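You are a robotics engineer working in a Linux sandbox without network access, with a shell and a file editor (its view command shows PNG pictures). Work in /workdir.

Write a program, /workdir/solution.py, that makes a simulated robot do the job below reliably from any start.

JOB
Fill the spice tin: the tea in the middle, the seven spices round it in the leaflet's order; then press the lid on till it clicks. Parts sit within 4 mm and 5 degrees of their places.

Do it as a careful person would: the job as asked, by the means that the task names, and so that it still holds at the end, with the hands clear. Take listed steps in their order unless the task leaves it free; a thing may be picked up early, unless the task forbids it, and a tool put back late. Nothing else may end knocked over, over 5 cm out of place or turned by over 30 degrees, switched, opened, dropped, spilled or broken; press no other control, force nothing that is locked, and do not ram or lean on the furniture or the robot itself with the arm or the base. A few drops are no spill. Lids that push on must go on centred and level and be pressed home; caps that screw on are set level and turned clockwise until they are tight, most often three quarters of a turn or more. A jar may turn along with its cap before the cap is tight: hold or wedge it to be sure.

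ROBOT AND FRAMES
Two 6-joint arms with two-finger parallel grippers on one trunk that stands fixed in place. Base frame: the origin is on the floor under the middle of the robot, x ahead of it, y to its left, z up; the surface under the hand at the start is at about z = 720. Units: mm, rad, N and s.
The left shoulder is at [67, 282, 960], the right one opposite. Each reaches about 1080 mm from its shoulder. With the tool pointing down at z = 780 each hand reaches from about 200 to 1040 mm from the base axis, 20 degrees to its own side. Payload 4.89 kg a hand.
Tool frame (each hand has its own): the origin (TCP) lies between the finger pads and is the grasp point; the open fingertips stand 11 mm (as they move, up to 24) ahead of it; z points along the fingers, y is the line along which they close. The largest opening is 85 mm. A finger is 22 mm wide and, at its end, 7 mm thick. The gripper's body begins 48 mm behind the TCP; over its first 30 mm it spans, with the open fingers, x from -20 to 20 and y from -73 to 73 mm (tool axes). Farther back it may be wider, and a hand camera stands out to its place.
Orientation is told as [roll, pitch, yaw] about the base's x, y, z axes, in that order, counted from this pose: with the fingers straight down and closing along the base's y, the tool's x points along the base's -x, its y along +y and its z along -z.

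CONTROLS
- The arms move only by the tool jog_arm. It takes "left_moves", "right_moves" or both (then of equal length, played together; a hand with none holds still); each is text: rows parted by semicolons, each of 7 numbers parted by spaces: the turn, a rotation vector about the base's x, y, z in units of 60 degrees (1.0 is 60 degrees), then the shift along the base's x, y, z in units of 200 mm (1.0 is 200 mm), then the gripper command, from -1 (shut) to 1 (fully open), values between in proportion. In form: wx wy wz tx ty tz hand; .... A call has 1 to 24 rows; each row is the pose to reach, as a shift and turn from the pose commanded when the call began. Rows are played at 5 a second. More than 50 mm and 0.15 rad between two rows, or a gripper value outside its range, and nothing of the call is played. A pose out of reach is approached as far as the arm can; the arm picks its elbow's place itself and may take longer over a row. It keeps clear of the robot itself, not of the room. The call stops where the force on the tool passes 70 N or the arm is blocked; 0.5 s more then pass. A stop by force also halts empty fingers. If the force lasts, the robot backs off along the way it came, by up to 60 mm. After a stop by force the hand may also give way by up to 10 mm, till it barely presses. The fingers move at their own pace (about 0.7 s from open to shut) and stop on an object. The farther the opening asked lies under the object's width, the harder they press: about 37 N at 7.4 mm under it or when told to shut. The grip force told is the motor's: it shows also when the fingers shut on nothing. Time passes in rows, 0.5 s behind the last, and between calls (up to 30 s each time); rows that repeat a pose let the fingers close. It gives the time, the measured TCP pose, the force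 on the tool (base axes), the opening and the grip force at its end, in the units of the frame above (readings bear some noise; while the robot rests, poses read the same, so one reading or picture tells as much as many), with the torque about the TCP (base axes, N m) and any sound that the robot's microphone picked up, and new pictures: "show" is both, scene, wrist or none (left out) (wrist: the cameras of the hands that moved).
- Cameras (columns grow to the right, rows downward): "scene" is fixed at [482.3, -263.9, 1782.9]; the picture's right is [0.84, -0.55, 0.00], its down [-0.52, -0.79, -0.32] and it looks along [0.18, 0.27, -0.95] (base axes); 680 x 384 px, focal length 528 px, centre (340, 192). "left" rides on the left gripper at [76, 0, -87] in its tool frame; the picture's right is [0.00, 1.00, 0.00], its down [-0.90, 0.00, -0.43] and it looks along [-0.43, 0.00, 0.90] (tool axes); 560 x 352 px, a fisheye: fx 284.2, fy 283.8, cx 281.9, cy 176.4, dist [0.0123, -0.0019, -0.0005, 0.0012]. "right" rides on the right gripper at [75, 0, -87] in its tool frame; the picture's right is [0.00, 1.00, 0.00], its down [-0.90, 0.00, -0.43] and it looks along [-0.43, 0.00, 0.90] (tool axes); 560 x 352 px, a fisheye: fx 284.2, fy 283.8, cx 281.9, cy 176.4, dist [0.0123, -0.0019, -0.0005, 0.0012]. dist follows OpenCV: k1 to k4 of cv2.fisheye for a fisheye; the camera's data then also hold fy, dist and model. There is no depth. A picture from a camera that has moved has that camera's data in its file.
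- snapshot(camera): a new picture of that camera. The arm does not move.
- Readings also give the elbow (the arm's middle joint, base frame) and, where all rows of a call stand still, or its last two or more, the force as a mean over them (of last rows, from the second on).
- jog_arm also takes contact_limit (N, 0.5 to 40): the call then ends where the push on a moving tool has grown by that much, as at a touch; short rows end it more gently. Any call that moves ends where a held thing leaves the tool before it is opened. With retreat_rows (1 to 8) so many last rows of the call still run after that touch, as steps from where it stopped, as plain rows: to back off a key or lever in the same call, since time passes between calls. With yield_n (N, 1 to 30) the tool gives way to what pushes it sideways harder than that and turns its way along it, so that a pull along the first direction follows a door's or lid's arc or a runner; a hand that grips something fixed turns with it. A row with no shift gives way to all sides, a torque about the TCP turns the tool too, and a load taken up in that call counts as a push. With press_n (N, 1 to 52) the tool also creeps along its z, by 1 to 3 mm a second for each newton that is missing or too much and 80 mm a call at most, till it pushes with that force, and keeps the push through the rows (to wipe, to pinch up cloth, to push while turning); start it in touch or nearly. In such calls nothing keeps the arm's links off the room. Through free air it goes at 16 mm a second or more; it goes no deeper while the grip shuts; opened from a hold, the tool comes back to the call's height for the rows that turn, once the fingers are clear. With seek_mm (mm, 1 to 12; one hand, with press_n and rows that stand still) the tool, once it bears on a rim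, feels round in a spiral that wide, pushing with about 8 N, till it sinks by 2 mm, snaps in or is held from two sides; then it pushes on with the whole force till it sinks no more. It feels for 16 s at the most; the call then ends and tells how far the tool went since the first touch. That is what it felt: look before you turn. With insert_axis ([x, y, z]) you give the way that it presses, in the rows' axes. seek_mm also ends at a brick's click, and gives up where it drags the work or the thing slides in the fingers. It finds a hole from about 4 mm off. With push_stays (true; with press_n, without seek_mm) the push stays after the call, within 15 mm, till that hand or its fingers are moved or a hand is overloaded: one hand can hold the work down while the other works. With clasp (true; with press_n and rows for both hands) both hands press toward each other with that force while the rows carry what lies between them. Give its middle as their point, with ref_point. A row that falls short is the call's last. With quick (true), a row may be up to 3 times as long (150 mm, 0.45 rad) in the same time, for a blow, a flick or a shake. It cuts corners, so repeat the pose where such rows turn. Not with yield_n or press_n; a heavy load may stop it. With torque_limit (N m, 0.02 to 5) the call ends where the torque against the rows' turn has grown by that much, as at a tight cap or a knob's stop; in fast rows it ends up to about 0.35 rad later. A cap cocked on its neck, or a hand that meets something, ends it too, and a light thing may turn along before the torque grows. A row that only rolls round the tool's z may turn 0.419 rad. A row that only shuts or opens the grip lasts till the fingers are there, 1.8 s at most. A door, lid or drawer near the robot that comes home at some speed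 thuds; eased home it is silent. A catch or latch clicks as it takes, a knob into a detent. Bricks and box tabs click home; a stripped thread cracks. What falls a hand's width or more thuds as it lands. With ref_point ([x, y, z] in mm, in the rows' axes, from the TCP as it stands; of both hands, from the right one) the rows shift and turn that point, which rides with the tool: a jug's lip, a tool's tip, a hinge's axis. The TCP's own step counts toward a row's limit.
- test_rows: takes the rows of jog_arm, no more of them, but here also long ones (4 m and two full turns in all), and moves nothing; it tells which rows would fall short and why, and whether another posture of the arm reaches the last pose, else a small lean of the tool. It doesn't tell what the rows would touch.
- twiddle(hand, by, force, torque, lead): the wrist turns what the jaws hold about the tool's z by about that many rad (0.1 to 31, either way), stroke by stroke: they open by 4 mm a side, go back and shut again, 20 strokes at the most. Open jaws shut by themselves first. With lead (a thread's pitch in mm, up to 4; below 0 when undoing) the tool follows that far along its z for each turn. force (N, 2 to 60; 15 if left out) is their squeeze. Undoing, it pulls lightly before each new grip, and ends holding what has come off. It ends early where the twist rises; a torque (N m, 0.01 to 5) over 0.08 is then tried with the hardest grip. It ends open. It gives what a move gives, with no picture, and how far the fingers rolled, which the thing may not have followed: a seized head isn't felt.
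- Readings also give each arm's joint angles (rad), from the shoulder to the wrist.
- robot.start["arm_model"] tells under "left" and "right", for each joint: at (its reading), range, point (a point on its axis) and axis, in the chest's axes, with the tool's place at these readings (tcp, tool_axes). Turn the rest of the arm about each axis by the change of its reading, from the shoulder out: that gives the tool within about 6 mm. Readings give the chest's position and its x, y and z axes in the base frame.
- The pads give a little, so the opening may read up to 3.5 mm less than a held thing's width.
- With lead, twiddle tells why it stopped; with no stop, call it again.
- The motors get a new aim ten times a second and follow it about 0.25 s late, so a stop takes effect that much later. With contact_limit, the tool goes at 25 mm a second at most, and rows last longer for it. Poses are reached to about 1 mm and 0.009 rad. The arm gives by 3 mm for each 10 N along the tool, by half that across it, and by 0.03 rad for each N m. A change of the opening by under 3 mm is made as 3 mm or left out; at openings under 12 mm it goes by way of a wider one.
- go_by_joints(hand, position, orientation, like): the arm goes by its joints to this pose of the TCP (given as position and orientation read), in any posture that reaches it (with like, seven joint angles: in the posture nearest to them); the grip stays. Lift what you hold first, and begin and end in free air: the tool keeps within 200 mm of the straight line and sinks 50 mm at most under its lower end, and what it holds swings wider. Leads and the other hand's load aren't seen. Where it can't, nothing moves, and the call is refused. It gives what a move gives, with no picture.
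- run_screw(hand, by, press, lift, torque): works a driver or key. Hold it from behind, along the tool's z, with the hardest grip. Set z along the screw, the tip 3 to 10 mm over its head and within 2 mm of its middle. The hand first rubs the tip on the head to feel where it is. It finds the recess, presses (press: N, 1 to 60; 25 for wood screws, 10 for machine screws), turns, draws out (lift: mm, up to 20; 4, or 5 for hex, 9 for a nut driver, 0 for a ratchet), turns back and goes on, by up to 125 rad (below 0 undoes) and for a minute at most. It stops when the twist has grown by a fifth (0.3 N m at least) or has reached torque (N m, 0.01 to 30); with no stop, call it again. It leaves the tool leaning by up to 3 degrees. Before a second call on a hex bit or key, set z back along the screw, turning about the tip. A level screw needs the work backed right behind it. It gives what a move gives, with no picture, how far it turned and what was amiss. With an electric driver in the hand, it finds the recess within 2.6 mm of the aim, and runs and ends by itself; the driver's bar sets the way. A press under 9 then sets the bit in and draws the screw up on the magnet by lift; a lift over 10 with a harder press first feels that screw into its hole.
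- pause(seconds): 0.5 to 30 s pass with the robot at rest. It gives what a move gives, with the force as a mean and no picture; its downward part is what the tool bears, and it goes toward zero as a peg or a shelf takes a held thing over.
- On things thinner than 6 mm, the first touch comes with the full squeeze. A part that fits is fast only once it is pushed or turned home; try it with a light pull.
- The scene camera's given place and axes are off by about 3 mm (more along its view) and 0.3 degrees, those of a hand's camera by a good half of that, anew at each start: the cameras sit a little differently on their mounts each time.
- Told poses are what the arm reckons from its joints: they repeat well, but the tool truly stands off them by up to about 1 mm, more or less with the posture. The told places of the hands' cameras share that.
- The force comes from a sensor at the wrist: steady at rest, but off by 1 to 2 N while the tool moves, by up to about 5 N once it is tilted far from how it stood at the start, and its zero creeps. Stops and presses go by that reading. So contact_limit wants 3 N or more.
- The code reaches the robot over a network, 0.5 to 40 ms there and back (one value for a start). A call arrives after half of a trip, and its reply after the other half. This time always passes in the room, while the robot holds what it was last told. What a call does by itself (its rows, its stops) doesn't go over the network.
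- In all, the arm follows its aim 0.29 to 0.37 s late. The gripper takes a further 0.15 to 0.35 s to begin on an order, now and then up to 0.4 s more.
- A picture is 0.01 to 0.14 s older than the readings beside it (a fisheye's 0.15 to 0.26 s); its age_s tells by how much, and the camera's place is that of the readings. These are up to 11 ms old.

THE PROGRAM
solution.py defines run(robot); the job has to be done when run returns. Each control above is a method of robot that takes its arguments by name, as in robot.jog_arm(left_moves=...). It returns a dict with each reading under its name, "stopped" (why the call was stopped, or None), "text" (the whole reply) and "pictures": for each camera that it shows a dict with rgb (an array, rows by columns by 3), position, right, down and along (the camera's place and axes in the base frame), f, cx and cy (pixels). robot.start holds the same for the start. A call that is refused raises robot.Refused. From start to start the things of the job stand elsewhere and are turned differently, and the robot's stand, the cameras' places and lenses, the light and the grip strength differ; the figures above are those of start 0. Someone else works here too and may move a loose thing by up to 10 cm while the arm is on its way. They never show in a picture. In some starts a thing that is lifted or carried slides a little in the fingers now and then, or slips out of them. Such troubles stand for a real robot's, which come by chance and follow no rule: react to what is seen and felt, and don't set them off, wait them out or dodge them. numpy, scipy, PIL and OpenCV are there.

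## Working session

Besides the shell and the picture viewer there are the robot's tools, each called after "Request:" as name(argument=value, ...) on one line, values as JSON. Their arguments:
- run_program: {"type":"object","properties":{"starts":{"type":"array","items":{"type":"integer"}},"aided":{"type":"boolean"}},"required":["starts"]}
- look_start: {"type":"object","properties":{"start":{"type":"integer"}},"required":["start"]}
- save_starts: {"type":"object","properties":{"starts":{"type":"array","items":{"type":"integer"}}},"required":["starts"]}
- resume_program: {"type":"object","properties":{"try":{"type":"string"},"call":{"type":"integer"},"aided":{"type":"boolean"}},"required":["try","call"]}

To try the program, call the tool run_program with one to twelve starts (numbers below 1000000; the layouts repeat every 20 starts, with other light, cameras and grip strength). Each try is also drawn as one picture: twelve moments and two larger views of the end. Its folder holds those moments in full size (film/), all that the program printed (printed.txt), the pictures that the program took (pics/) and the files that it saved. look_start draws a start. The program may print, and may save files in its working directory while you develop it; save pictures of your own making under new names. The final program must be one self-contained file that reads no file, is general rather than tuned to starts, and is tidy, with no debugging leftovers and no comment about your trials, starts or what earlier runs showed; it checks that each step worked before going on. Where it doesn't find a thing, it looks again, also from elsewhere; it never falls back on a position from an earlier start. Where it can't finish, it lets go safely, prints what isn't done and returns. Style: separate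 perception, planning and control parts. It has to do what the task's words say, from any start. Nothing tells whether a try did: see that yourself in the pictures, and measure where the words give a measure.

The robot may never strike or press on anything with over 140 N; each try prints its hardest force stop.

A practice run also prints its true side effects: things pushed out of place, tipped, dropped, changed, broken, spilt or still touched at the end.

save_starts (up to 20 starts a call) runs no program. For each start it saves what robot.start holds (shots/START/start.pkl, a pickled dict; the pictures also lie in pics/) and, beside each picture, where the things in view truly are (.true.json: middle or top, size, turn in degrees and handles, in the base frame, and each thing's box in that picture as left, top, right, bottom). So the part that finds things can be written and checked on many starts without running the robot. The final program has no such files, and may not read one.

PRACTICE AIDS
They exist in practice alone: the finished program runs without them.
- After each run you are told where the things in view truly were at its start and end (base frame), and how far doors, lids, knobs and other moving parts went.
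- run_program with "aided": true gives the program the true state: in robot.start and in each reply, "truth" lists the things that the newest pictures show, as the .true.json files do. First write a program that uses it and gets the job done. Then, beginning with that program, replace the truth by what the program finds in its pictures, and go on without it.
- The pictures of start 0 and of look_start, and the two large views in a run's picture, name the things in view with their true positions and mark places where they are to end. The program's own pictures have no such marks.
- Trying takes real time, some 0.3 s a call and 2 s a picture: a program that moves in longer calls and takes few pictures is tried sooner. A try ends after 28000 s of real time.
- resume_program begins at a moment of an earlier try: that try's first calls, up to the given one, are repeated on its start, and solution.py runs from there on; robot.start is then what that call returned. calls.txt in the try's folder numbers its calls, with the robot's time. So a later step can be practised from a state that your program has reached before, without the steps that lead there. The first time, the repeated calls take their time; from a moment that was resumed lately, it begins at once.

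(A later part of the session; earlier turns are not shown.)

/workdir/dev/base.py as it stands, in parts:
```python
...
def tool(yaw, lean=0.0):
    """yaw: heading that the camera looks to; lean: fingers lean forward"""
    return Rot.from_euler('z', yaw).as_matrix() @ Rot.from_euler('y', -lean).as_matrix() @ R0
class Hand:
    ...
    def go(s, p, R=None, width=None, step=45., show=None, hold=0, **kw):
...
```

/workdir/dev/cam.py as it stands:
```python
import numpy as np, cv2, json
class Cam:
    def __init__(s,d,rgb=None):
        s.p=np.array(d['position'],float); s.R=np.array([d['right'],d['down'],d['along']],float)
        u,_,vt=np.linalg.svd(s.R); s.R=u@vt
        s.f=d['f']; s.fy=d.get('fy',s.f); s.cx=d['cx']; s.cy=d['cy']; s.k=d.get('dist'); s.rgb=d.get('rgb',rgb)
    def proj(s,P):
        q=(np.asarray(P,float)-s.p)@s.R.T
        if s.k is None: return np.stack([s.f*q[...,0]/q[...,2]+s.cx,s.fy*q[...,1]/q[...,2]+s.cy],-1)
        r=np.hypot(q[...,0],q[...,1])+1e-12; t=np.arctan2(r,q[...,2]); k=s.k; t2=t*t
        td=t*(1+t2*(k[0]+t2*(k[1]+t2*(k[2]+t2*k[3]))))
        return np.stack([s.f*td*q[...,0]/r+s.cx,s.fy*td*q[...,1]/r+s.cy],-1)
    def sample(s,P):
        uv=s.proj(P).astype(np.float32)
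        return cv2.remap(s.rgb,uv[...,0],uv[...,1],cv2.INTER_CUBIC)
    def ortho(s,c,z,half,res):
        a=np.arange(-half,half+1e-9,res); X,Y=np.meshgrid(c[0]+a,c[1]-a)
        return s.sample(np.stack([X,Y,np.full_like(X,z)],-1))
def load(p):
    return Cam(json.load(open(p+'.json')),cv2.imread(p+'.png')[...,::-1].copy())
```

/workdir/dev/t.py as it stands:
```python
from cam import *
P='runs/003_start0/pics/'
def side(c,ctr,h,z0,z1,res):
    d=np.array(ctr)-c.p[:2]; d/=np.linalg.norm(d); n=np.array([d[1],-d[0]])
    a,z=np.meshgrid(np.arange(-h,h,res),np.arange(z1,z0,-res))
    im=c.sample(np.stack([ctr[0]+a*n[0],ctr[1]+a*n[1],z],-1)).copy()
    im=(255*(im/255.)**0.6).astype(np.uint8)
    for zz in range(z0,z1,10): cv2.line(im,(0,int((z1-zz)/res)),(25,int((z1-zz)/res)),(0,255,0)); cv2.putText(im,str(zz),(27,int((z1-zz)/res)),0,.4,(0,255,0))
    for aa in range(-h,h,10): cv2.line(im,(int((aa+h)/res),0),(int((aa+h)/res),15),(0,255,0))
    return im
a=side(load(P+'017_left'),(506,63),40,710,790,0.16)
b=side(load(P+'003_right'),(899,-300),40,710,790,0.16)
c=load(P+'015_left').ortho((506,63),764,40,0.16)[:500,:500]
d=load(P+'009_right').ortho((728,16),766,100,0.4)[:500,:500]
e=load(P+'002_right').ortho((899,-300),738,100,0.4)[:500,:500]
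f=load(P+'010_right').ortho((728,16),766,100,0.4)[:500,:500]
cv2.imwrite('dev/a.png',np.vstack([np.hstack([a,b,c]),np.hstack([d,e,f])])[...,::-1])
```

View /workdir/dev/a.png

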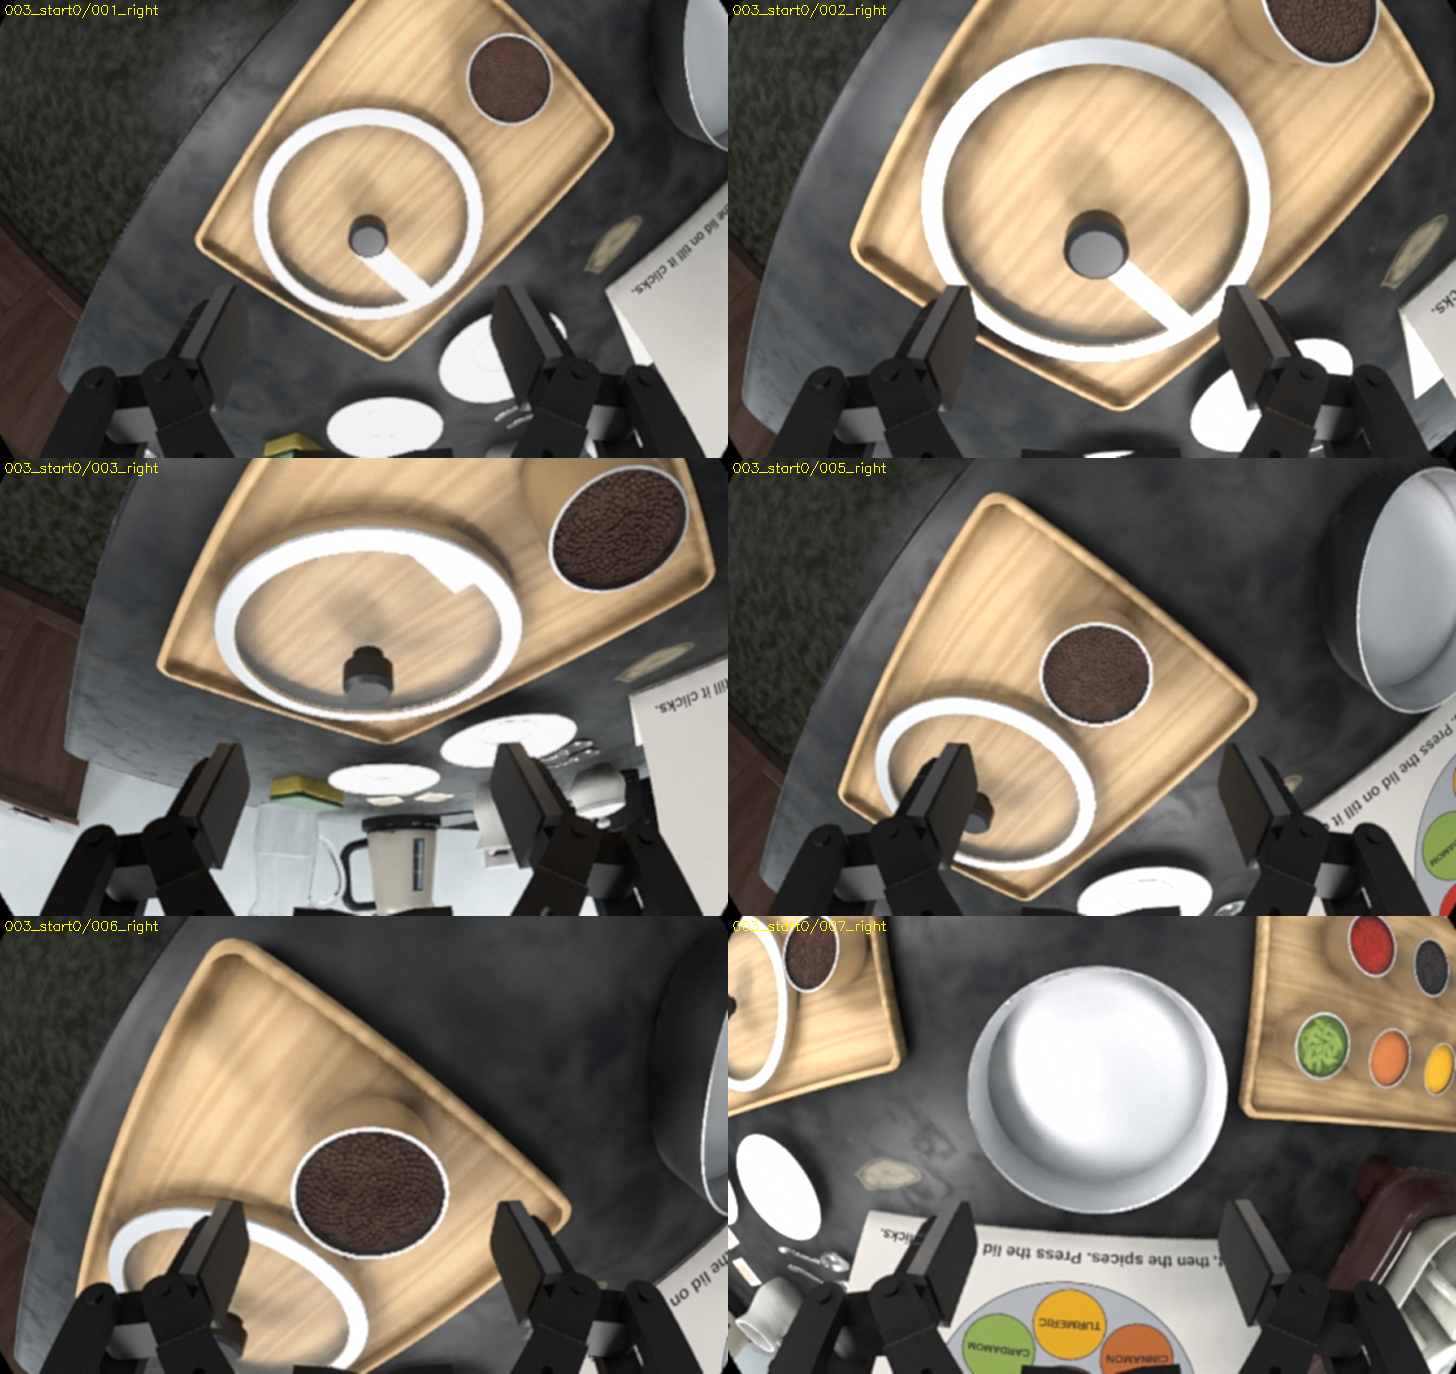

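```bash
cd /workdir; echo $PYTHONPATH; python3 dev/t.py && echo ok; python3 -c "import cv2, scipy, numpy; print(cv2.__version__, scipy.__version__, numpy.__version__)"
```

```text
ok
4.12.0 1.16.1 2.3.5
```

View /workdir/dev/a.png

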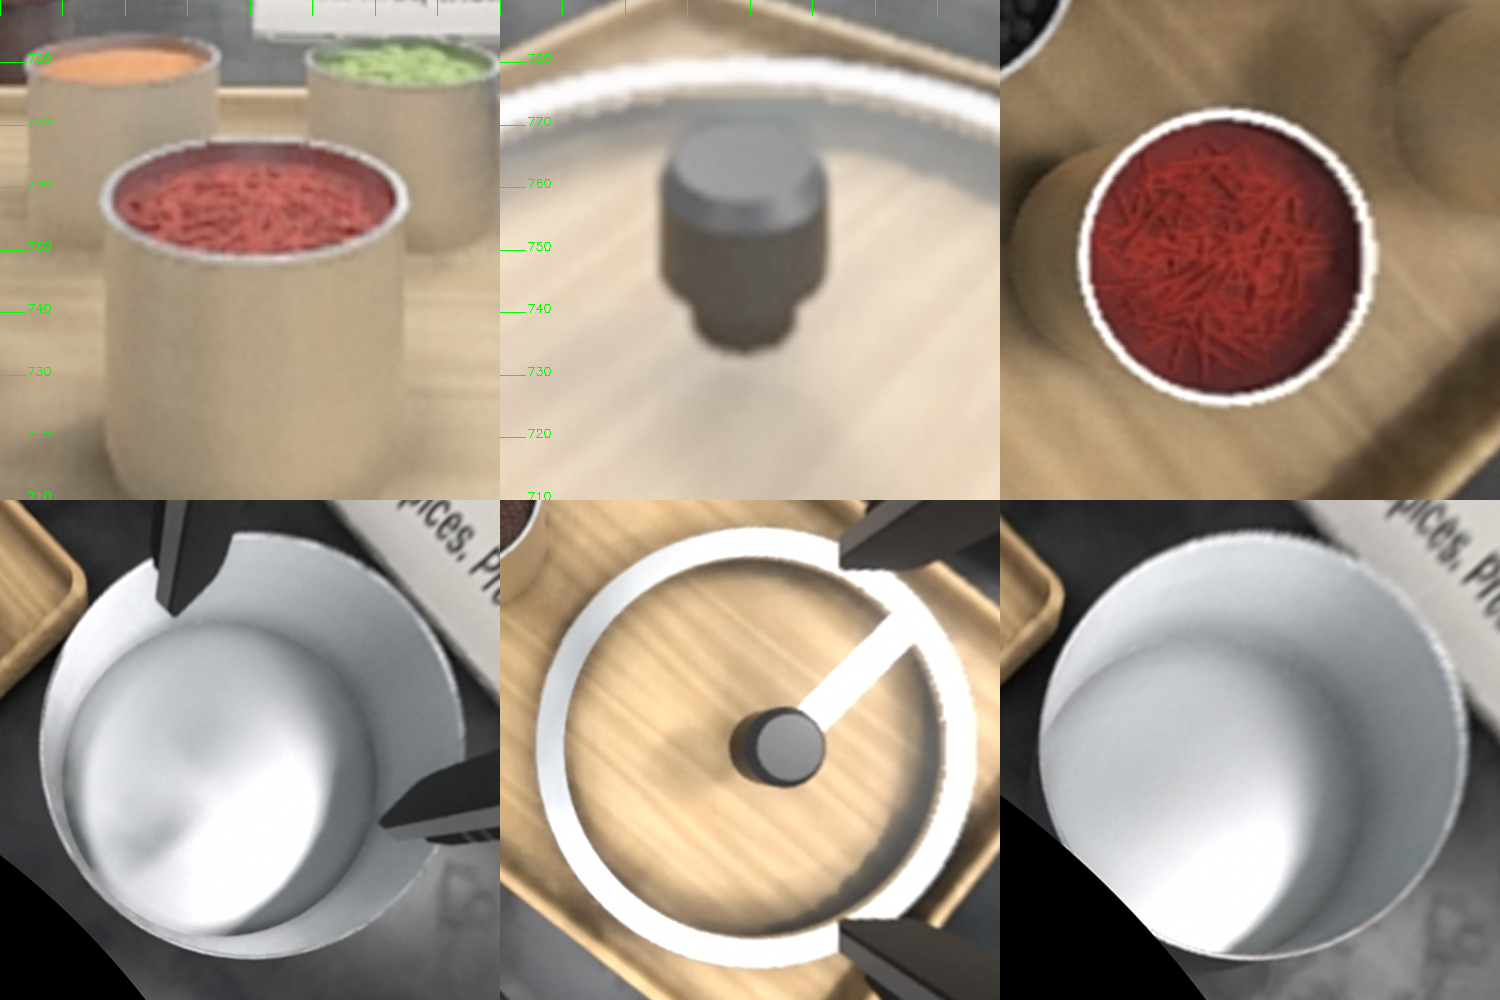

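```bash
cd /workdir; cat > dev/e2.py <<'E'
def run(robot):
    L,H=Hand(robot,'left'),Hand(robot,'right')
    T={x['name']:np.array(x['centre']) for x in robot.start['truth']}
    y=np.radians(45)
    def at(n,z,dx=0,dy=0): return np.r_[T[n][0]+dx,T[n][1]+dy,z]
    L.go([400,620,1100],tool(0.3))
    H.go(at('spice tin',900),tool(y),hold=2)
    def rel(d,n=1,**kw):
        r=robot.jog_arm(right_moves='; '.join(f'0 0 0 {d[0]/200} {d[1]/200} {d[2]/200} {H.grip}' for _ in range(n)),**kw)
        H.last=r
        print('rel',d,r['right_position'],r['right_orientation'],r['right_ft_force'],r['stopped'])
    for d in [(0,0,0),(0,0,0),(10,0,0),(0,0,0),(-10,0,0),(.3,0,0),(.3,0,0),(.3,0,0),(.3,0,0),(-.3,0,0),(-.3,0,0),(-.3,0,0),(-.3,0,0),(0,0,-40),(0,0,40),(0,0,-40),(0,0,40)]:
        rel(d,2)
    for w in (85,58,47,26,0):
        H.go(at('spice tin',790),tool(y),width=w,hold=3)
        H.go(at('spice tin',755),tool(y),hold=2)
        r=H.go(at('spice tin',725),tool(y),step=2,contact_limit=4)
        print(r['text'] if w==85 else '')
        r=robot.pause(seconds=0.5); H.last=r; print('pause',r['right_position'],r['right_ft_force'],r.get('right_mean force'))
        rel((0,0,0),2)
        rel((0,0,10),2)
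    H.go(at('spice tin',900),tool(y),width=85)
    for yaw,lean,z in [(45,0,850),(-45,0,850),(135,0,850),(45,25,860),(90,0,920),(0,0,800)]:
        H.go(at('spice tin',z),tool(np.radians(yaw),np.radians(lean)),hold=2,show='wrist')
    H.go(at('pepper pot',900),tool(y))
    for yaw,lean,z in [(45,0,850),(-30,0,850),(120,0,850),(45,25,860),(90,0,920),(0,0,800)]:
        H.go(at('pepper pot',z,20,-10),tool(np.radians(yaw),np.radians(lean)),hold=2,show='wrist')
    print(robot.test_rows(right_moves='0 0 0 3 0 0 1'))
E
cat dev/base.py dev/e2.py > solution.py
```

```text
(no output)
```

Request:
run_program(starts=[0], aided=true)

```text
start 0: the program ran to its end; ended at 105 s after 65 calls; force stops 0; side effects: none; picture: runs/004_start0/film.png
truly, at the start (base frame, mm): spice tin middle [728.0, 16.0, 743.0], turned 137.0 degrees; turmeric pot middle [493.0, 192.0, 745.0], turned -46.0 degrees; cardamom pot middle [587.0, 94.0, 745.0], turned 4.0 degrees; saffron pot middle [506.0, 63.0, 745.0], turned 54.0 degrees; ginger pot middle [412.0, 161.0, 745.0], turned 104.0 degrees; pepper pot middle [459.0, 112.0, 745.0], turned 154.0 degrees; rose petal pot middle [446.0, 241.0, 745.0], turned -156.0 degrees; cinnamon pot middle [540.0, 143.0, 745.0], turned -106.0 degrees; tea leaf pot middle [787.0, -212.0, 745.0], turned -48.0 degrees; window lid middle [899.0, -300.0, 744.0], turned -38.0 degrees; mug middle [588.0, 351.0, 844.0], turned -69.0 degrees; mug middle [642.0, 395.0, 844.0], turned -83.0 degrees; paper napkin middle [514.0, 441.0, 812.0], its own corners [[417.0, 441.0, 837.0], [512.0, 343.0, 834.0], [618.0, 449.0, 808.0], [521.0, 545.0, 808.0]], 100% lying open; paper napkin middle [513.0, 442.0, 810.0], its own corners [[417.0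, 441.0, 835.0], [511.0, 343.0, 832.0], [617.0, 450.0, 807.0], [521.0, 546.0, 807.0]], 98% lying open; paper napkin middle [514.0, 441.0, 809.0], its own corners [[417.0, 440.0, 833.0], [511.0, 343.0, 831.0], [618.0, 449.0, 806.0], [521.0, 545.0, 806.0]], 100% lying open; paper napkin middle [513.0, 442.0, 808.0], its own corners [[416.0, 440.0, 832.0], [511.0, 343.0, 829.0], [617.0, 450.0, 805.0], [520.0, 546.0, 805.0]], 97% lying open
truly, at the end (base frame, mm): spice tin middle [728.0, 16.0, 743.0], turned 137.0 degrees; turmeric pot middle [493.0, 192.0, 745.0], turned -46.0 degrees; cardamom pot middle [587.0, 94.0, 745.0], turned 4.0 degrees; saffron pot middle [506.0, 63.0, 745.0], turned 54.0 degrees; ginger pot middle [412.0, 161.0, 745.0], turned 104.0 degrees; pepper pot middle [459.0, 112.0, 745.0], turned 154.0 degrees; rose petal pot middle [446.0, 241.0, 745.0], turned -156.0 degrees; cinnamon pot middle [540.0, 143.0, 745.0], turned -106.0 degrees; tea leaf pot middle [787.0, -212.0, 745.0], turned -48.0 degrees; window lid middle [899.0, -300.0, 744.0], turned -38.0 degrees; spice tray middle [488.0, 140.0, 729.0], turned -46.0 degrees; mug middle [588.0, 351.0, 844.0], turned -69.0 degrees; paper napkin middle [514.0, 441.0, 812.0], its own corners [[417.0, 441.0, 837.0], [512.0, 343.0, 834.0], [618.0, 449.0, 808.0], [521.0, 545.0, 808.0]], 100% lying open; paper napkin middle [514.0, 441.0, 809.0], its own corners [[417.0, 440.0, 833.0], [511.0, 343.0, 831.0], [618.0, 449.0, 806.0], [521.0, 545.0, 806.0]], 100% lying open; paper napkin middle [513.0, 442.0, 808.0], its own corners [[416.0, 440.0, 832.0], [511.0, 343.0, 829.0], [617.0, 450.0, 805.0], [520.0, 546.0, 805.0]], 97% lying open; paper napkin middle [513.0, 442.0, 810.0], its own corners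 [[417.0, 441.0, 835.0], [511.0, 343.0, 832.0], [617.0, 450.0, 807.0], [521.0, 546.0, 807.0]], 98% lying open
], 'size': [47.0, 47.0, 38.0], 'yaw': 54.0, 'tilt': 0, 'foot_top_z': [726.0, 764.0]}, {'name': 'ginger pot', 'centre': [412.0, 161.0, 745.0], 'size': [47.0, 47.0, 38.0], 'yaw': 104.0, 'tilt': 0, 'foot_top_z': [726.0, 764.0]}, {'name': 'pepper pot', 'centre': [459.0, 112.0, 745.0], 'size': [47.0, 47.0, 38.0], 'yaw': 154.0, 'tilt': 0, 'foot_top_z': [726.0, 764.0]}, {'name': 'rose petal pot', 'centre': [446.0, 241.0, 745.0], 'size': [47.0, 47.0, 38.0], 'yaw': -156.0, 'tilt': 0, 'foot_top_z': [726.0, 764.0]}, {'name': 'cinnamon pot', 'centre': [540.0, 143.0, 745.0], 'size': [47.0, 47.0, 38.0], 'yaw': -106.0, 'tilt': 0, 'foot_top_z': [726.0, 764.0]}, {'name': 'tea leaf pot', 'centre': [787.0, -212.0, 745.0], 'size': [58.0, 58.0, 38.0], 'yaw': -48.0, 'tilt': 0, 'foot_top_z': [726.0, 764.0]}, {'name': 'window lid', 'centre': [899.0, -300.0, 744.0], 'size': [176.0, 176.0, 37.0], 'yaw': -38.0, 'tilt': 0, 'foot_top_z': [726.0, 763.0]}, {'name': 'spice tray', 'centre': [488.0, 140.0, 729.0], 'size': [290.0, 210.0, 18.0], 'yaw': -46.0, 'tilt': 0, 'foot_top_z': [720.0, 738.0]}, {'name': 'mug', 'centre': [588.0, 351.0, 844.0], 'size': [98.0, 68.0, 80.0], 'yaw': -69.0, 'tilt': 180, 'foot_top_z': [804.0, 884.0], 'handles': [[604.0, 309.0, 835.0]]}, {'name': 'paper napkin', 'centre': [514.0, 441.0, 812.0], 'corners': [[618.0, 449.0, 808.0], [521.0, 545.0, 808.0], [417.0, 441.0, 837.0], [512.0, 343.0, 834.0]], 'top_z': 837.0, 'own_corners': [[417.0, 441.0, 837.0], [512.0, 343.0, 834.0], [618.0, 449.0, 808.0], [521.0, 545.0, 808.0]], 'lies_open': 1.0}, {'name': 'paper napkin', 'centre': [514.0, 441.0, 809.0], 'corners': [[618.0, 449.0, 806.0], [521.0, 545.0, 806.0], [417.0, 440.0,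 833.0], [511.0, 343.0, 831.0]], 'top_z': 833.0, 'own_corners': [[417.0, 440.0, 833.0], [511.0, 343.0, 831.0], [618.0, 449.0, 806.0], [521.0, 545.0, 806.0]], 'lies_open': 1.0}, {'name': 'paper napkin', 'centre': [513.0, 442.0, 808.0], 'corners': [[617.0, 450.0, 805.0], [520.0, 546.0, 805.0], [416.0, 440.0, 832.0], [511.0, 343.0, 829.0]], 'top_z': 832.0, 'own_corners': [[416.0, 440.0, 832.0], [511.0, 343.0, 829.0], [617.0, 450.0, 805.0], [520.0, 546.0, 805.0]], 'lies_open': 0.97}, {'name': 'paper napkin', 'centre': [513.0, 442.0, 810.0], 'corners': [[617.0, 450.0, 807.0], [521.0, 546.0, 807.0], [417.0, 441.0, 835.0], [511.0, 343.0, 832.0]], 'top_z': 835.0, 'own_corners': [[417.0, 441.0, 835.0], [511.0, 343.0, 832.0], [617.0, 450.0, 807.0], [521.0, 546.0, 807.0]], 'lies_open': 0.98}], 'pictures': {}}
```

```bash
cd /workdir; cut -c1-200 runs/004_start0/printed.txt | grep -v '^left_\|^chest\|^$'; ls runs/004_start0/pics | grep png | tr '\n' ' '
```

```text
left t 2.3 aim [ 400  620 1100] at [399.5, 619.5, 1100.1] [-0.005, -0.004, 0.298] F [0.1, -0.4, 0.0] w 85.2 0.0  
right t 4.5 aim [728.  16. 900.] at [727.7, 16.0, 899.9] [-0.003, -0.003, 0.784] F [0.0, -0.4, -0.3] w 85.2 0.0  
rel (0, 0, 0) [727.6, 16.0, 899.8] [-0.003, -0.003, 0.784] [-0.1, -0.4, 0.1] None
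rel (0, 0, 0) [727.6, 16.0, 899.9] [-0.003, -0.003, 0.784] [0.1, -0.2, 0.3] None
rel (10, 0, 0) [737.6, 15.8, 900.1] [-0.003, -0.003, 0.784] [0.2, -0.9, -0.2] None
rel (0, 0, 0) [737.5, 15.9, 900.2] [-0.003, -0.003, 0.784] [0.3, -0.8, 0.0] None
rel (-10, 0, 0) [727.5, 16.1, 899.8] [-0.003, -0.003, 0.784] [1.2, -0.6, 0.0] None
rel (0.3, 0, 0) [727.6, 16.0, 899.7] [-0.003, -0.003, 0.784] [0.8, -0.2, 0.0] None
rel (0.3, 0, 0) [728.4, 15.6, 899.9] [-0.003, -0.003, 0.784] [0.7, -0.4, 0.3] None
rel (0.3, 0, 0) [728.9, 16.3, 899.8] [-0.003, -0.003, 0.784] [0.2, 0.1, -0.1] None
rel (0.3, 0, 0) [728.9, 16.3, 899.9] [-0.003, -0.003, 0.784] [0.1, 0.4, 0.3] None
rel (-0.3, 0, 0) [729.0, 16.3, 899.9] [-0.003, -0.003, 0.784] [0.2, 0.0, 0.3] None
rel (-0.3, 0, 0) [729.0, 16.3, 899.9] [-0.003, -0.003, 0.784] [0.2, 0.6, -0.2] None
rel (-0.3, 0, 0) [729.0, 16.3, 899.9] [-0.003, -0.003, 0.784] [-0.1, 0.1, 0.3] None
rel (-0.3, 0, 0) [727.8, 16.3, 900.1] [-0.003, -0.003, 0.784] [0.3, 0.0, -0.2] None
rel (0, 0, -40) [727.7, 16.0, 860.1] [-0.002, -0.003, 0.784] [-0.3, -0.1, 0.2] None
rel (0, 0, 40) [728.0, 16.2, 899.9] [-0.003, -0.003, 0.784] [-0.3, 0.2, 0.2] None
rel (0, 0, -40) [727.7, 16.1, 859.8] [-0.002, -0.003, 0.784] [-0.5, -0.2, 0.2] None
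rel (0, 0, 40) [728.1, 16.1, 899.7] [-0.003, -0.003, 0.784] [0.1, 0.0, 0.2] None
right t 24.1 aim [728.  16. 790.] at [727.8, 15.4, 790.5] [-0.002, 0.0, 0.784] F [-0.7, -0.1, 0.3] w 85.2 0.0  
right t 25.4 aim [728.  16. 755.] at [728.1, 16.3, 754.6] [0.007, 0.002, 0.784] F [0.4, -0.7, 0.8] w 85.2 0.0  
right t 28.5 aim [728.  16. 725.] at [728.0, 16.6, 735.0] [0.0, 0.0, 0.792] F [0.3, -0.4, 1.1] w 85.2 0.3 stopped in row 13 (right hand): the force on the tool changed by as much as was asked; the com
clock: 28.5
right_position: [728.0, 16.6, 735.0]
right_orientation: [0.0, 0.0, 0.792]
right_ft_force: [0.3, -0.4, 1.1]
right_torque: [0.08, 0.07, 0.01]
right_width: 85.2
right_grasp_force: 0.3
right_joint angles: [0.41, 1.0, 0.0, 1.145, 2.145, 1.571, -0.382]
right_elbow: [385.0, -271.1, 1189.9]
right joints allow a turn about the tool's z of: [3.316, -2.618]
stopped in row 13 (right hand): the force on the tool changed by as much as was asked; the commanded pose now lies on the row's line, as far along as the tool got
pause [728.0, 16.6, 735.1] [-0.1, -0.4, 0.6] [0.0, -0.24, 0.84]
rel (0, 0, 0) [728.0, 16.6, 735.1] [-0.002, 0.0, 0.792] [-0.4, -0.4, 0.9] None
rel (0, 0, 10) [728.2, 16.6, 745.4] [-0.002, 0.0, 0.792] [0.0, -0.1, -0.5] None
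right t 33.0 aim [728.  16. 790.] at [727.5, 15.6, 789.2] [-0.002, 0.0, 0.784] F [-0.1, -0.5, 0.4] w 58.3 0.1  
right t 34.3 aim [728.  16. 755.] at [727.8, 15.9, 755.2] [-0.002, 0.0, 0.784] F [-0.1, 0.1, 0.8] w 58.3 0.2  
right t 36.7 aim [728.  16. 725.] at [728.6, 16.9, 743.6] [0.005, 0.002, 0.784] F [0.5, -0.4, 1.3] w 58.3 0.0 stopped in row 9 (right hand): the force on the tool changed by as much as was asked; the 
pause [728.7, 16.8, 743.7] [0.6, -0.3, 0.7] [0.48, -0.05, 0.83]
rel (0, 0, 0) [728.7, 16.8, 743.7] [0.007, 0.002, 0.784] [0.8, 0.0, 0.7] None
rel (0, 0, 10) [728.6, 16.8, 753.4] [0.007, 0.002, 0.784] [0.4, -0.7, -0.2] None
right t 41.2 aim [728.  16. 790.] at [727.9, 15.3, 790.3] [-0.002, 0.0, 0.784] F [0.0, -0.8, -0.2] w 47.1 0.1  
right t 42.5 aim [728.  16. 755.] at [727.5, 16.3, 754.5] [-0.002, 0.0, 0.784] F [0.0, -0.5, -0.1] w 47.1 0.0  
right t 44.4 aim [728.  16. 725.] at [727.6, 16.4, 745.4] [-0.002, 0.0, 0.784] F [0.4, -0.3, 1.1] w 47.1 0.0 stopped in row 7 (right hand): the force on the tool changed by as much as was asked; the c
pause [727.6, 16.5, 745.5] [0.3, 0.1, 0.7] [0.18, -0.11, 0.88]
rel (0, 0, 0) [727.6, 16.5, 745.5] [-0.002, 0.0, 0.784] [0.2, -0.3, 0.9] None
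rel (0, 0, 10) [727.7, 16.5, 755.3] [-0.002, 0.0, 0.784] [-0.1, -0.4, -0.3] None
right t 49.0 aim [728.  16. 790.] at [728.2, 15.9, 790.5] [-0.002, 0.0, 0.784] F [0.6, -0.8, -0.3] w 26.4 0.0  
right t 50.2 aim [728.  16. 755.] at [728.3, 15.8, 754.4] [0.007, 0.002, 0.792] F [0.1, -0.8, 0.6] w 26.4 0.1  
right t 51.9 aim [728.  16. 725.] at [728.7, 16.1, 748.2] [0.007, 0.002, 0.792] F [0.1, -0.3, 0.7] w 26.4 0.2 stopped in row 6 (right hand): the force on the tool changed by as much as was asked; the 
pause [728.8, 16.1, 748.2] [0.1, -0.1, 0.0] [-0.1, -0.23, 0.29]
rel (0, 0, 0) [728.8, 16.1, 748.2] [0.007, 0.002, 0.792] [-0.3, -0.4, 0.2] None
rel (0, 0, 10) [728.6, 16.0, 758.4] [0.007, 0.002, 0.792] [-0.4, -0.1, 0.1] None
right t 56.4 aim [728.  16. 790.] at [727.2, 15.6, 789.8] [-0.003, -0.005, 0.784] F [-0.4, -0.1, -0.5] w 0.0 27.3  
right t 57.7 aim [728.  16. 755.] at [727.9, 16.3, 754.9] [-0.002, 0.002, 0.783] F [-0.1, -0.3, 0.5] w 0.0 27.7  
right t 59.5 aim [728.  16. 725.] at [728.1, 16.3, 748.2] [-0.002, 0.002, 0.783] F [-0.2, -0.4, 0.9] w 0.0 27.3 stopped in row 7 (right hand): the force on the tool changed by as much as was asked; th
pause [728.1, 16.3, 748.2] [-0.2, -0.1, 0.1] [-0.06, -0.38, 0.2]
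rel (0, 0, 0) [728.1, 16.3, 748.2] [-0.002, 0.002, 0.783] [-0.1, -0.3, -0.1] None
rel (0, 0, 10) [728.2, 16.3, 757.6] [-0.002, 0.002, 0.783] [-0.5, -0.5, -0.4] None
right t 64.0 aim [728.  16. 900.] at [728.3, 15.5, 900.7] [0.003, -0.003, 0.784] F [0.0, 0.1, -0.7] w 84.9 0.0  
right t 65.5 aim [728.  16. 850.] at [727.9, 16.2, 849.9] [-0.005, 0.0, 0.786] F [0.0, 0.2, 0.9] w 84.9 0.1  
right t 68.9 aim [728.  16. 850.] at [728.3, 15.9, 850.2] [0.0, 0.002, -0.782] F [0.3, 0.1, -0.2] w 84.9 0.1  
right t 72.0 aim [728.2  16.  850.1] at [728.2, 16.1, 849.7] [0.002, 0.002, 0.787] F [0.1, -0.4, 0.0] w 84.9 0.0  
right t 75.4 aim [728.  16. 850.] at [728.2, 16.1, 849.8] [0.003, 0.002, 2.358] F [0.5, -0.4, 0.2] w 84.9 0.0  
right t 78.9 aim [728.  16. 860.] at [727.5, 15.7, 860.4] [-0.004, -0.443, 0.783] F [-1.1, 0.0, -0.5] w 84.9 0.0  
right t 81.3 aim [728.  16. 920.] at [727.6, 16.3, 919.9] [0.005, 0.003, 1.569] F [-0.3, 0.1, -0.2] w 84.9 0.1  
right t 84.8 aim [728.  16. 800.] at [727.9, 15.9, 799.9] [0.002, 0.003, 0.0] F [0.2, -0.6, 0.8] w 84.9 0.0  
right t 86.9 aim [459. 112. 900.] at [459.3, 112.6, 899.4] [-0.009, -0.009, 0.785] F [0.6, -0.1, 0.0] w 84.9 0.1  
right t 88.3 aim [479. 102. 850.] at [478.4, 101.5, 850.6] [0.007, 0.004, 0.786] F [0.3, -0.6, 0.8] w 84.9 0.0  
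right t 91.3 aim [479. 102. 850.] at [479.8, 102.4, 850.3] [0.0, 0.004, -0.522] F [-0.2, -0.6, 0.3] w 84.9 0.0  
right t 96.2 aim [479. 102. 850.] at [479.2, 102.0, 849.9] [-0.002, -0.003, 2.095] F [-0.2, 0.3, 0.1] w 84.9 0.1  
right t 99.3 aim [479. 102. 860.] at [478.7, 101.4, 859.5] [0.002, -0.436, 0.787] F [-0.6, -0.3, 0.0] w 84.9 0.1  
right t 101.7 aim [479. 102. 920.] at [478.9, 102.3, 920.4] [-0.005, 0.0, 1.566] F [-0.2, -0.4, 0.2] w 84.9 0.0  
right t 105.2 aim [479. 102. 800.] at [479.0, 102.3, 799.8] [0.0, -0.002, 0.0] F [0.1, -0.6, 0.7] w 84.9 0.1  
{'stopped': None, 'text': 'right hand would fall short: row 1 (row 1: joint 3 at its end (1 is at the shoulder); short by 257.0 mm and 0.0 rad; no clear posture reaches the last pose from here)', 'rig
000_left.png 000_right.png 000_scene.png 062_right.png 063_right.png 066_right.png 067_right.png 069_right.png 070_right.png 073_right.png 074_right.png 076_right.png 077_right.png 079_right.png 080_right.png 
```

```bash
cd /workdir; cat > dev/t2.py <<'E'
from cam import *
from scipy.optimize import least_squares
from scipy.spatial.transform import Rotation as Rot
from scipy.ndimage import gaussian_filter1d
import sys
P='runs/004_start0/pics/'
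def rays(c,uv):
    x=(uv[:,0]-c.cx)/c.f; y=(uv[:,1]-c.cy)/c.fy; td=np.hypot(x,y); t=td.copy(); k=c.k
    for _ in range(6):
        t2=t*t; t=td/(1+t2*(k[0]+t2*(k[1]+t2*(k[2]+t2*k[3]))))
    s=np.sin(t)/td
    return np.c_[x*s,y*s,np.cos(t)]
def trace(c,ctr,r,kind,w):
    a=np.linspace(0,2*np.pi,90,endpoint=False); d=np.c_[np.cos(a),np.sin(a),0*a]
    o=np.arange(-w-3,w+3.01,0.2)
    pts=ctr+d[:,None]*(r+o)[None,:,None]
    s=c.sample(pts).astype(float)
    g=s.min(-1)
    if kind=='ridge': f=-gaussian_filter1d(g,4,axis=1,order=2)
    else: f=-gaussian_filter1d(g,4,axis=1,order=1)
    f[:,:15]=f[:,-15:]=-1e3
    i=f.argmax(1); n=np.arange(len(a))
    y0,y1,y2=f[n,i-1],f[n,i],f[n,i+1]
    off=o[i]+0.2*np.clip(0.5*(y0-y2)/(y0-2*y1+y2-1e-9),-.5,.5)
    p=ctr+d*(r+off)[:,None]; uv=c.proj(p)
    ok=(y1>0.3*np.median(y1))&(uv[:,0]>3)&(uv[:,0]<556)&(uv[:,1]>3)&(uv[:,1]<215)|( (y1>0.3*np.median(y1))&(abs(uv[:,0]-280)<85)&(uv[:,1]>3)&(uv[:,1]<330))
    return p[ok],uv[ok]
def fit(c,ctr,r,kind):
    ctr=np.array(ctr,float)
    for w in (5,2.5,1.5):
        p,uv=trace(c,ctr,r,kind,w)
        if len(p)<50: return None
        s=least_squares(lambda x:np.hypot(*(p[:,:2]-x[:2]).T)-x[2],[ctr[0],ctr[1],r],loss='cauchy',f_scale=.3)
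        ctr[:2]=s.x[:2]; rr=s.x[2]
    return ctr,rr,uv[abs(s.fun)<.8],np.median(abs(s.fun))
objs={'tin':((728,16,766),84.5,'edge'),'tur':((493,192,764),23,'ridge'),'car':((587,94,764),23,'ridge'),'saf':((506,63,764),23,'ridge'),'gin':((412,161,764),23,'ridge'),'pep':((459,112,764),23,'ridge'),'ros':((446,241,764),23,'ridge'),'cin':((540,143,764),23,'ridge')}
obs=[]
for n in '062 063 066 067 069 070 073 074 076 077 079 080'.split():
    c=load(P+n+'_right'); line=n
    for k,(ctr,r,kind) in objs.items():
        if np.linalg.norm(c.p-ctr)>290: continue
        f=fit(c,ctr,r,kind)
        if f is None or len(f[2])<45: continue
        line+=f' {k} {np.round(f[0][:2]-ctr[:2],1)} r{f[1]:.1f} n{len(f[2])} e{f[3]:.2f};'
        obs.append((c,k,rays(c,f[2]),n))
    print(line)
names=list(objs)
def res(x,split=False):
    out=[]
    dR=Rot.from_rotvec(x[3:6]).as_matrix()
    for c,k,ry,n in obs:
        p=c.p+x[:3]@c.R; d=ry@dR.T@c.R
        z,r=(x[6],x[7]) if k=='tin' else (x[8],x[9])
        q=p+d*((z-p[2])/d[:,2])[:,None]
        i=names.index(k); v=q[:,:2]-x[10+2*i:12+2*i]
        e=np.hypot(*v.T)-r
        out.append((n,k,np.linalg.lstsq(np.c_[v/np.hypot(*v.T)[:,None],np.ones(len(v))],e,rcond=None)[0]) if split else e)
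    return out if split else np.concatenate(out)
x0=np.r_[np.zeros(6),766,84.5,764,23,np.concatenate([objs[k][0][:2] for k in names])]
s=least_squares(res,x0,loss='cauchy',f_scale=.3,x_scale='jac')
np.set_printoptions(suppress=True,precision=2,linewidth=200)
print(s.x[:3],np.degrees(s.x[3:6]),s.x[6:10],s.x[10:]-x0[10:],np.median(abs(s.fun)))
print('; '.join(f'{n} {k} {e}' for n,k,e in res(s.x,True)))
E
python3 dev/t2.py
```

```text
062 tin [0.8 1.8] r85.3 n79 e0.06; car [-0.1  1.6] r23.0 n90 e0.03; saf [-0.8  1.8] r22.9 n64 e0.05; cin [-0.2  2. ] r23.0 n70 e0.06;
063 tin [1.9 0.2] r85.0 n81 e0.07;
066 tin [-0.6  0.3] r85.2 n81 e0.09;
067 tin [1.  1.8] r85.5 n61 e0.06; car [-0.3  1.5] r23.0 n90 e0.04;
069 tin [0.2 1. ] r85.1 n90 e0.08;
070 tin [2.1 1.3] r85.3 n63 e0.12;
073 tur [1.4 1.8] r23.0 n64 e0.06; saf [0.8 1.1] r23.0 n90 e0.04; gin [0.4 2.1] r23.0 n90 e0.06; pep [0.6 1.6] r23.0 n90 e0.04; cin [1.5 1.4] r23.0 n90 e0.04;
074 tur [2.2 0.9] r23.0 n90 e0.03; car [ 2.6 -0.2] r23.0 n90 e0.09; saf [1.7 0.1] r23.0 n90 e0.04; gin [1.4 1.1] r23.0 n69 e0.02; pep [1.5 0.6] r22.9 n90 e0.03; ros [2.  1.4] r23.0 n72 e0.02; cin [2.3 0.4] r23.0 n71 e0.06;
076 tur [-0.1  1.2] r22.9 n63 e0.07; car [0.1 0.2] r23.0 n90 e0.03; saf [-0.7  0.4] r23.0 n90 e0.03; gin [-1.   1.5] r22.9 n90 e0.10; pep [-0.8  0.8] r22.9 n90 e0.04; ros [-0.2  1.5] r23.0 n87 e0.06; cin [0.1 0.7] r23.0 n90 e0.05;
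077 tur [1.1 2.1] r23.1 n65 e0.20; car [1.8 0.9] r23.0 n90 e0.08; saf [0.7 1.2] r23.0 n90 e0.03; gin [-0.   2.2] r22.9 n90 e0.08; pep [0.3 1.7] r23.0 n90 e0.04; ros [0.7 2.5] r22.9 n73 e0.16; cin [1.4 1.5] r23.1 n87 e0.08;
079 car [0.8 0.6] r22.9 n90 e0.05; saf [0.1 0.8] r22.9 n90 e0.04; gin [-0.2  1.8] r22.9 n90 e0.12; pep [-0.   1.2] r22.9 n90 e0.05; cin [0.8 1. ] r23.0 n90 e0.07;
080 saf [1.7 0.6] r23.0 n59 e0.04; gin [1.1 1.7] r23.0 n90 e0.02; pep [1.4 1.2] r23.0 n90 e0.03; ros [1.6 2.1] r23.0 n89 e0.06; cin [2.3 1.1] r23.0 n61 e0.06;
[-0.92 -0.8   0.74] [ 0.01  0.06 -0.  ] [766.33  84.51 764.13  22.81] [ 0.71  0.36  0.91  0.16  0.67 -0.16  0.37  0.25  0.58  0.54  0.5   0.34  0.88  0.19  0.79 -0.  ] 0.10027275232503641
062 tin [-0.12  0.27  0.09]; 062 car [-0.09  0.09  0.02]; 062 saf [-0.06  0.04 -0.  ]; 062 cin [-0.13  0.07  0.03]; 063 tin [-0.07  0.12 -0.22]; 066 tin [-0.07 -0.29 -0.03]; 067 tin [0.08 0.19 0.09]; 067 car [ 0.04 -0.16  0.  ]; 069 tin [ 0.12 -0.2   0.16]; 070 tin [ 0.11  0.26 -0.2 ]; 073 tur [ 0.18 -0.06  0.01]; 073 saf [ 0.08 -0.05 -0.02]; 073 gin [0.03 0.03 0.01]; 073 pep [ 0.04 -0.01 -0.01]; 073 cin [ 0.15 -0.03  0.05]; 074 tur [-0.01  0.05  0.05]; 074 car [ 0.06 -0.05  0.02]; 074 saf [-0.01 -0.06 -0.01]; 074 gin [ 0.06 -0.03  0.04]; 074 pep [-0.01 -0.01 -0.04]; 074 ros [0.09 0.15 0.05]; 074 cin [-0.01  0.    0.01]; 076 tur [-0.05 -0.1  -0.04]; 076 car [-0.22  0.01 -0.01]; 076 saf [-0.15  0.01  0.02]; 076 gin [-0.05  0.08 -0.03]; 076 pep [-0.03 -0.03 -0.05]; 076 ros [ 0.2  -0.14 -0.  ]; 076 cin [-0.08 -0.06  0.02]; 077 tur [-0.13  0.03  0.08]; 077 car [0.06 0.08 0.01]; 077 saf [-0.01  0.13 -0.04]; 077 gin [-0.16  0.04 -0.06]; 077 pep [-0.12  0.11 -0.02]; 077 ros [-0.09 -0.01 -0.08]; 077 cin [-0.02  0.1   0.05]; 079 car [ 0.21  0.05 -0.  ]; 079 saf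 [ 0.24 -0.01  0.  ]; 079 gin [0.14 0.14 0.03]; 079 pep [ 0.23 -0.02 -0.04]; 079 cin [0.3  0.03 0.06]; 080 saf [-0.08 -0.02 -0.04]; 080 gin [ 0.02 -0.21 -0.02]; 080 pep [-0.07 -0.04 -0.06]; 080 ros [-0.14 -0.08 -0.02]; 080 cin [-0.18 -0.02  0.  ]
```

```bash
cd /workdir; cat > dev/base.py <<'E'
import numpy as np, pickle, json
from scipy.spatial.transform import Rotation as Rot
R0 = np.diag([-1.0, 1.0, -1.0])
def rot_of(rpy): return Rot.from_euler('xyz', rpy).as_matrix() @ R0
def tool(yaw, lean=0.0):
    return Rot.from_euler('z', yaw).as_matrix() @ Rot.from_euler('y', -lean).as_matrix() @ R0
class Hand:
    def __init__(s, robot, side):
        s.robot, s.side, s.last, s.grip = robot, side, robot.start, 1.0
        s.p,s.R=s.pose()
    def pose(s):
        return np.array(s.last[s.side+'_position']), rot_of(s.last[s.side+'_orientation'])
    def go(s, p=None, R=None, width=None, step=40., show=None, hold=0, **kw):
        if width is not None: s.grip = width/42.5-1
        p0,R_=s.p,s.R
        p=p0 if p is None else np.array(p,float)
        R = R_ if R is None else R
        w=Rot.from_matrix(R@R_.T).as_rotvec(); d=p-p0
        n=int(max(1,np.ceil(np.linalg.norm(d)/step),np.ceil(np.linalg.norm(w)/0.14)))
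        if n+hold>24:
            s.go(p0+d/2, Rot.from_rotvec(w/2).as_matrix()@R_, step=step, **kw)
            if s.last['stopped']: return s.last
            return s.go(p,R,step=step,show=show,hold=hold,**kw)
        rows=[np.r_[w*k/n/np.radians(60), d*k/n/200, s.grip] for k in list(range(1,n+1))+[n]*hold]
        txt='; '.join(' '.join(f'{v:.5f}' for v in r) for r in rows)
        if show: kw['show']=show
        s.last=s.robot.jog_arm(**{s.side+'_moves':txt},**kw)
        l=s.last; sd=s.side
        s.p,s.R=p,R
        if l['stopped'] and np.linalg.norm(d)>0:
            u=d/np.linalg.norm(d); s.p=p0+u*((s.pose()[0]-p0)@u)
        extra={k:v for k,v in l.items() if not k.startswith(('left','right','chest')) and k not in('stopped','text','clock','truth','pictures')}
        print(sd[0],l['clock'],np.round(p,1),'at',l[sd+'_position'],l[sd+'_orientation'],'F',l.get(sd+'_mean force',l[sd+'_ft_force']),'w',l[sd+'_width'],l[sd+'_grasp_force'],(l['stopped'] or '')[:70], extra or '')
        return s.last
    def z(s,z,**kw): return s.go(np.r_[s.p[:2],z],**kw)
E
cat > dev/e3.py <<'E'
def run(robot):
    L,H=Hand(robot,'left'),Hand(robot,'right')
    T={x['name']:np.array(x['centre'][:2])+[.6,.2] for x in robot.start['truth']}
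    y=np.radians(45); tin=T['spice tin']
    L.go([400,620,1100],tool(0.3))
    def pick(n,d,tip,depth):
        H.go(np.r_[T[n],850],tool(y),width=min(85,d+18))
        H.z(764-depth+tip,hold=1)
        H.go(width=0,hold=2)
        H.z(850,step=20,hold=2)
    pick('tea leaf pot',58,19.6,20)
    H.go(np.r_[tin,850],tool(y),step=30,hold=2,show='wrist')
    H.z(770,step=20); H.z(755,step=2,contact_limit=4)
    H.go(width=70,hold=2); H.z(850,hold=1,show='wrist')
    order=['turmeric','cardamom','saffron','ginger','pepper','rose petal','cinnamon']
    for k,n in enumerate(order):
        print('---',n)
        a=y+np.pi+k*2*np.pi/7; u=np.array([np.cos(a),np.sin(a)])
        h=(a-y+np.pi/2)%np.pi-np.pi/2+y
        pick(n+' pot',47,21.5,9)
        H.go(np.r_[tin+56.5*u,850],tool(h),step=30,hold=2,show='wrist')
        H.z(826,step=20); H.z(762+21.5+1,step=5,contact_limit=4,hold=1,show='wrist')
        H.go(width=53,hold=2); H.z(850)
        H.go(np.r_[tin,860],tool(y),width=85,hold=1,show='wrist')
    print('lid')
    H.go(np.r_[T['window lid'],850],tool(y),width=50)
    H.z(763-17+24,hold=1); H.go(width=0,hold=2); H.z(850,step=20,hold=2,show='wrist')
    H.go(np.r_[tin,850],step=30,hold=2,show='wrist')
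    H.z(815,hold=1,show='wrist')
    H.z(790,step=2,contact_limit=4)
    for i in range(14):
        r=H.z(H.p[2]-1.5,hold=2)
        if r['right_ft_force'][2]>45: break
        print([l for l in r['text'].split('\n') if not l.startswith(('left','right','chest','clock'))])
    H.z(H.p[2]+8,hold=2,show='wrist')
    H.go(width=50,hold=2); H.z(860,width=85,hold=1,show='both')
E
cat dev/base.py dev/e3.py > solution.py
```

```text
(no output)
```

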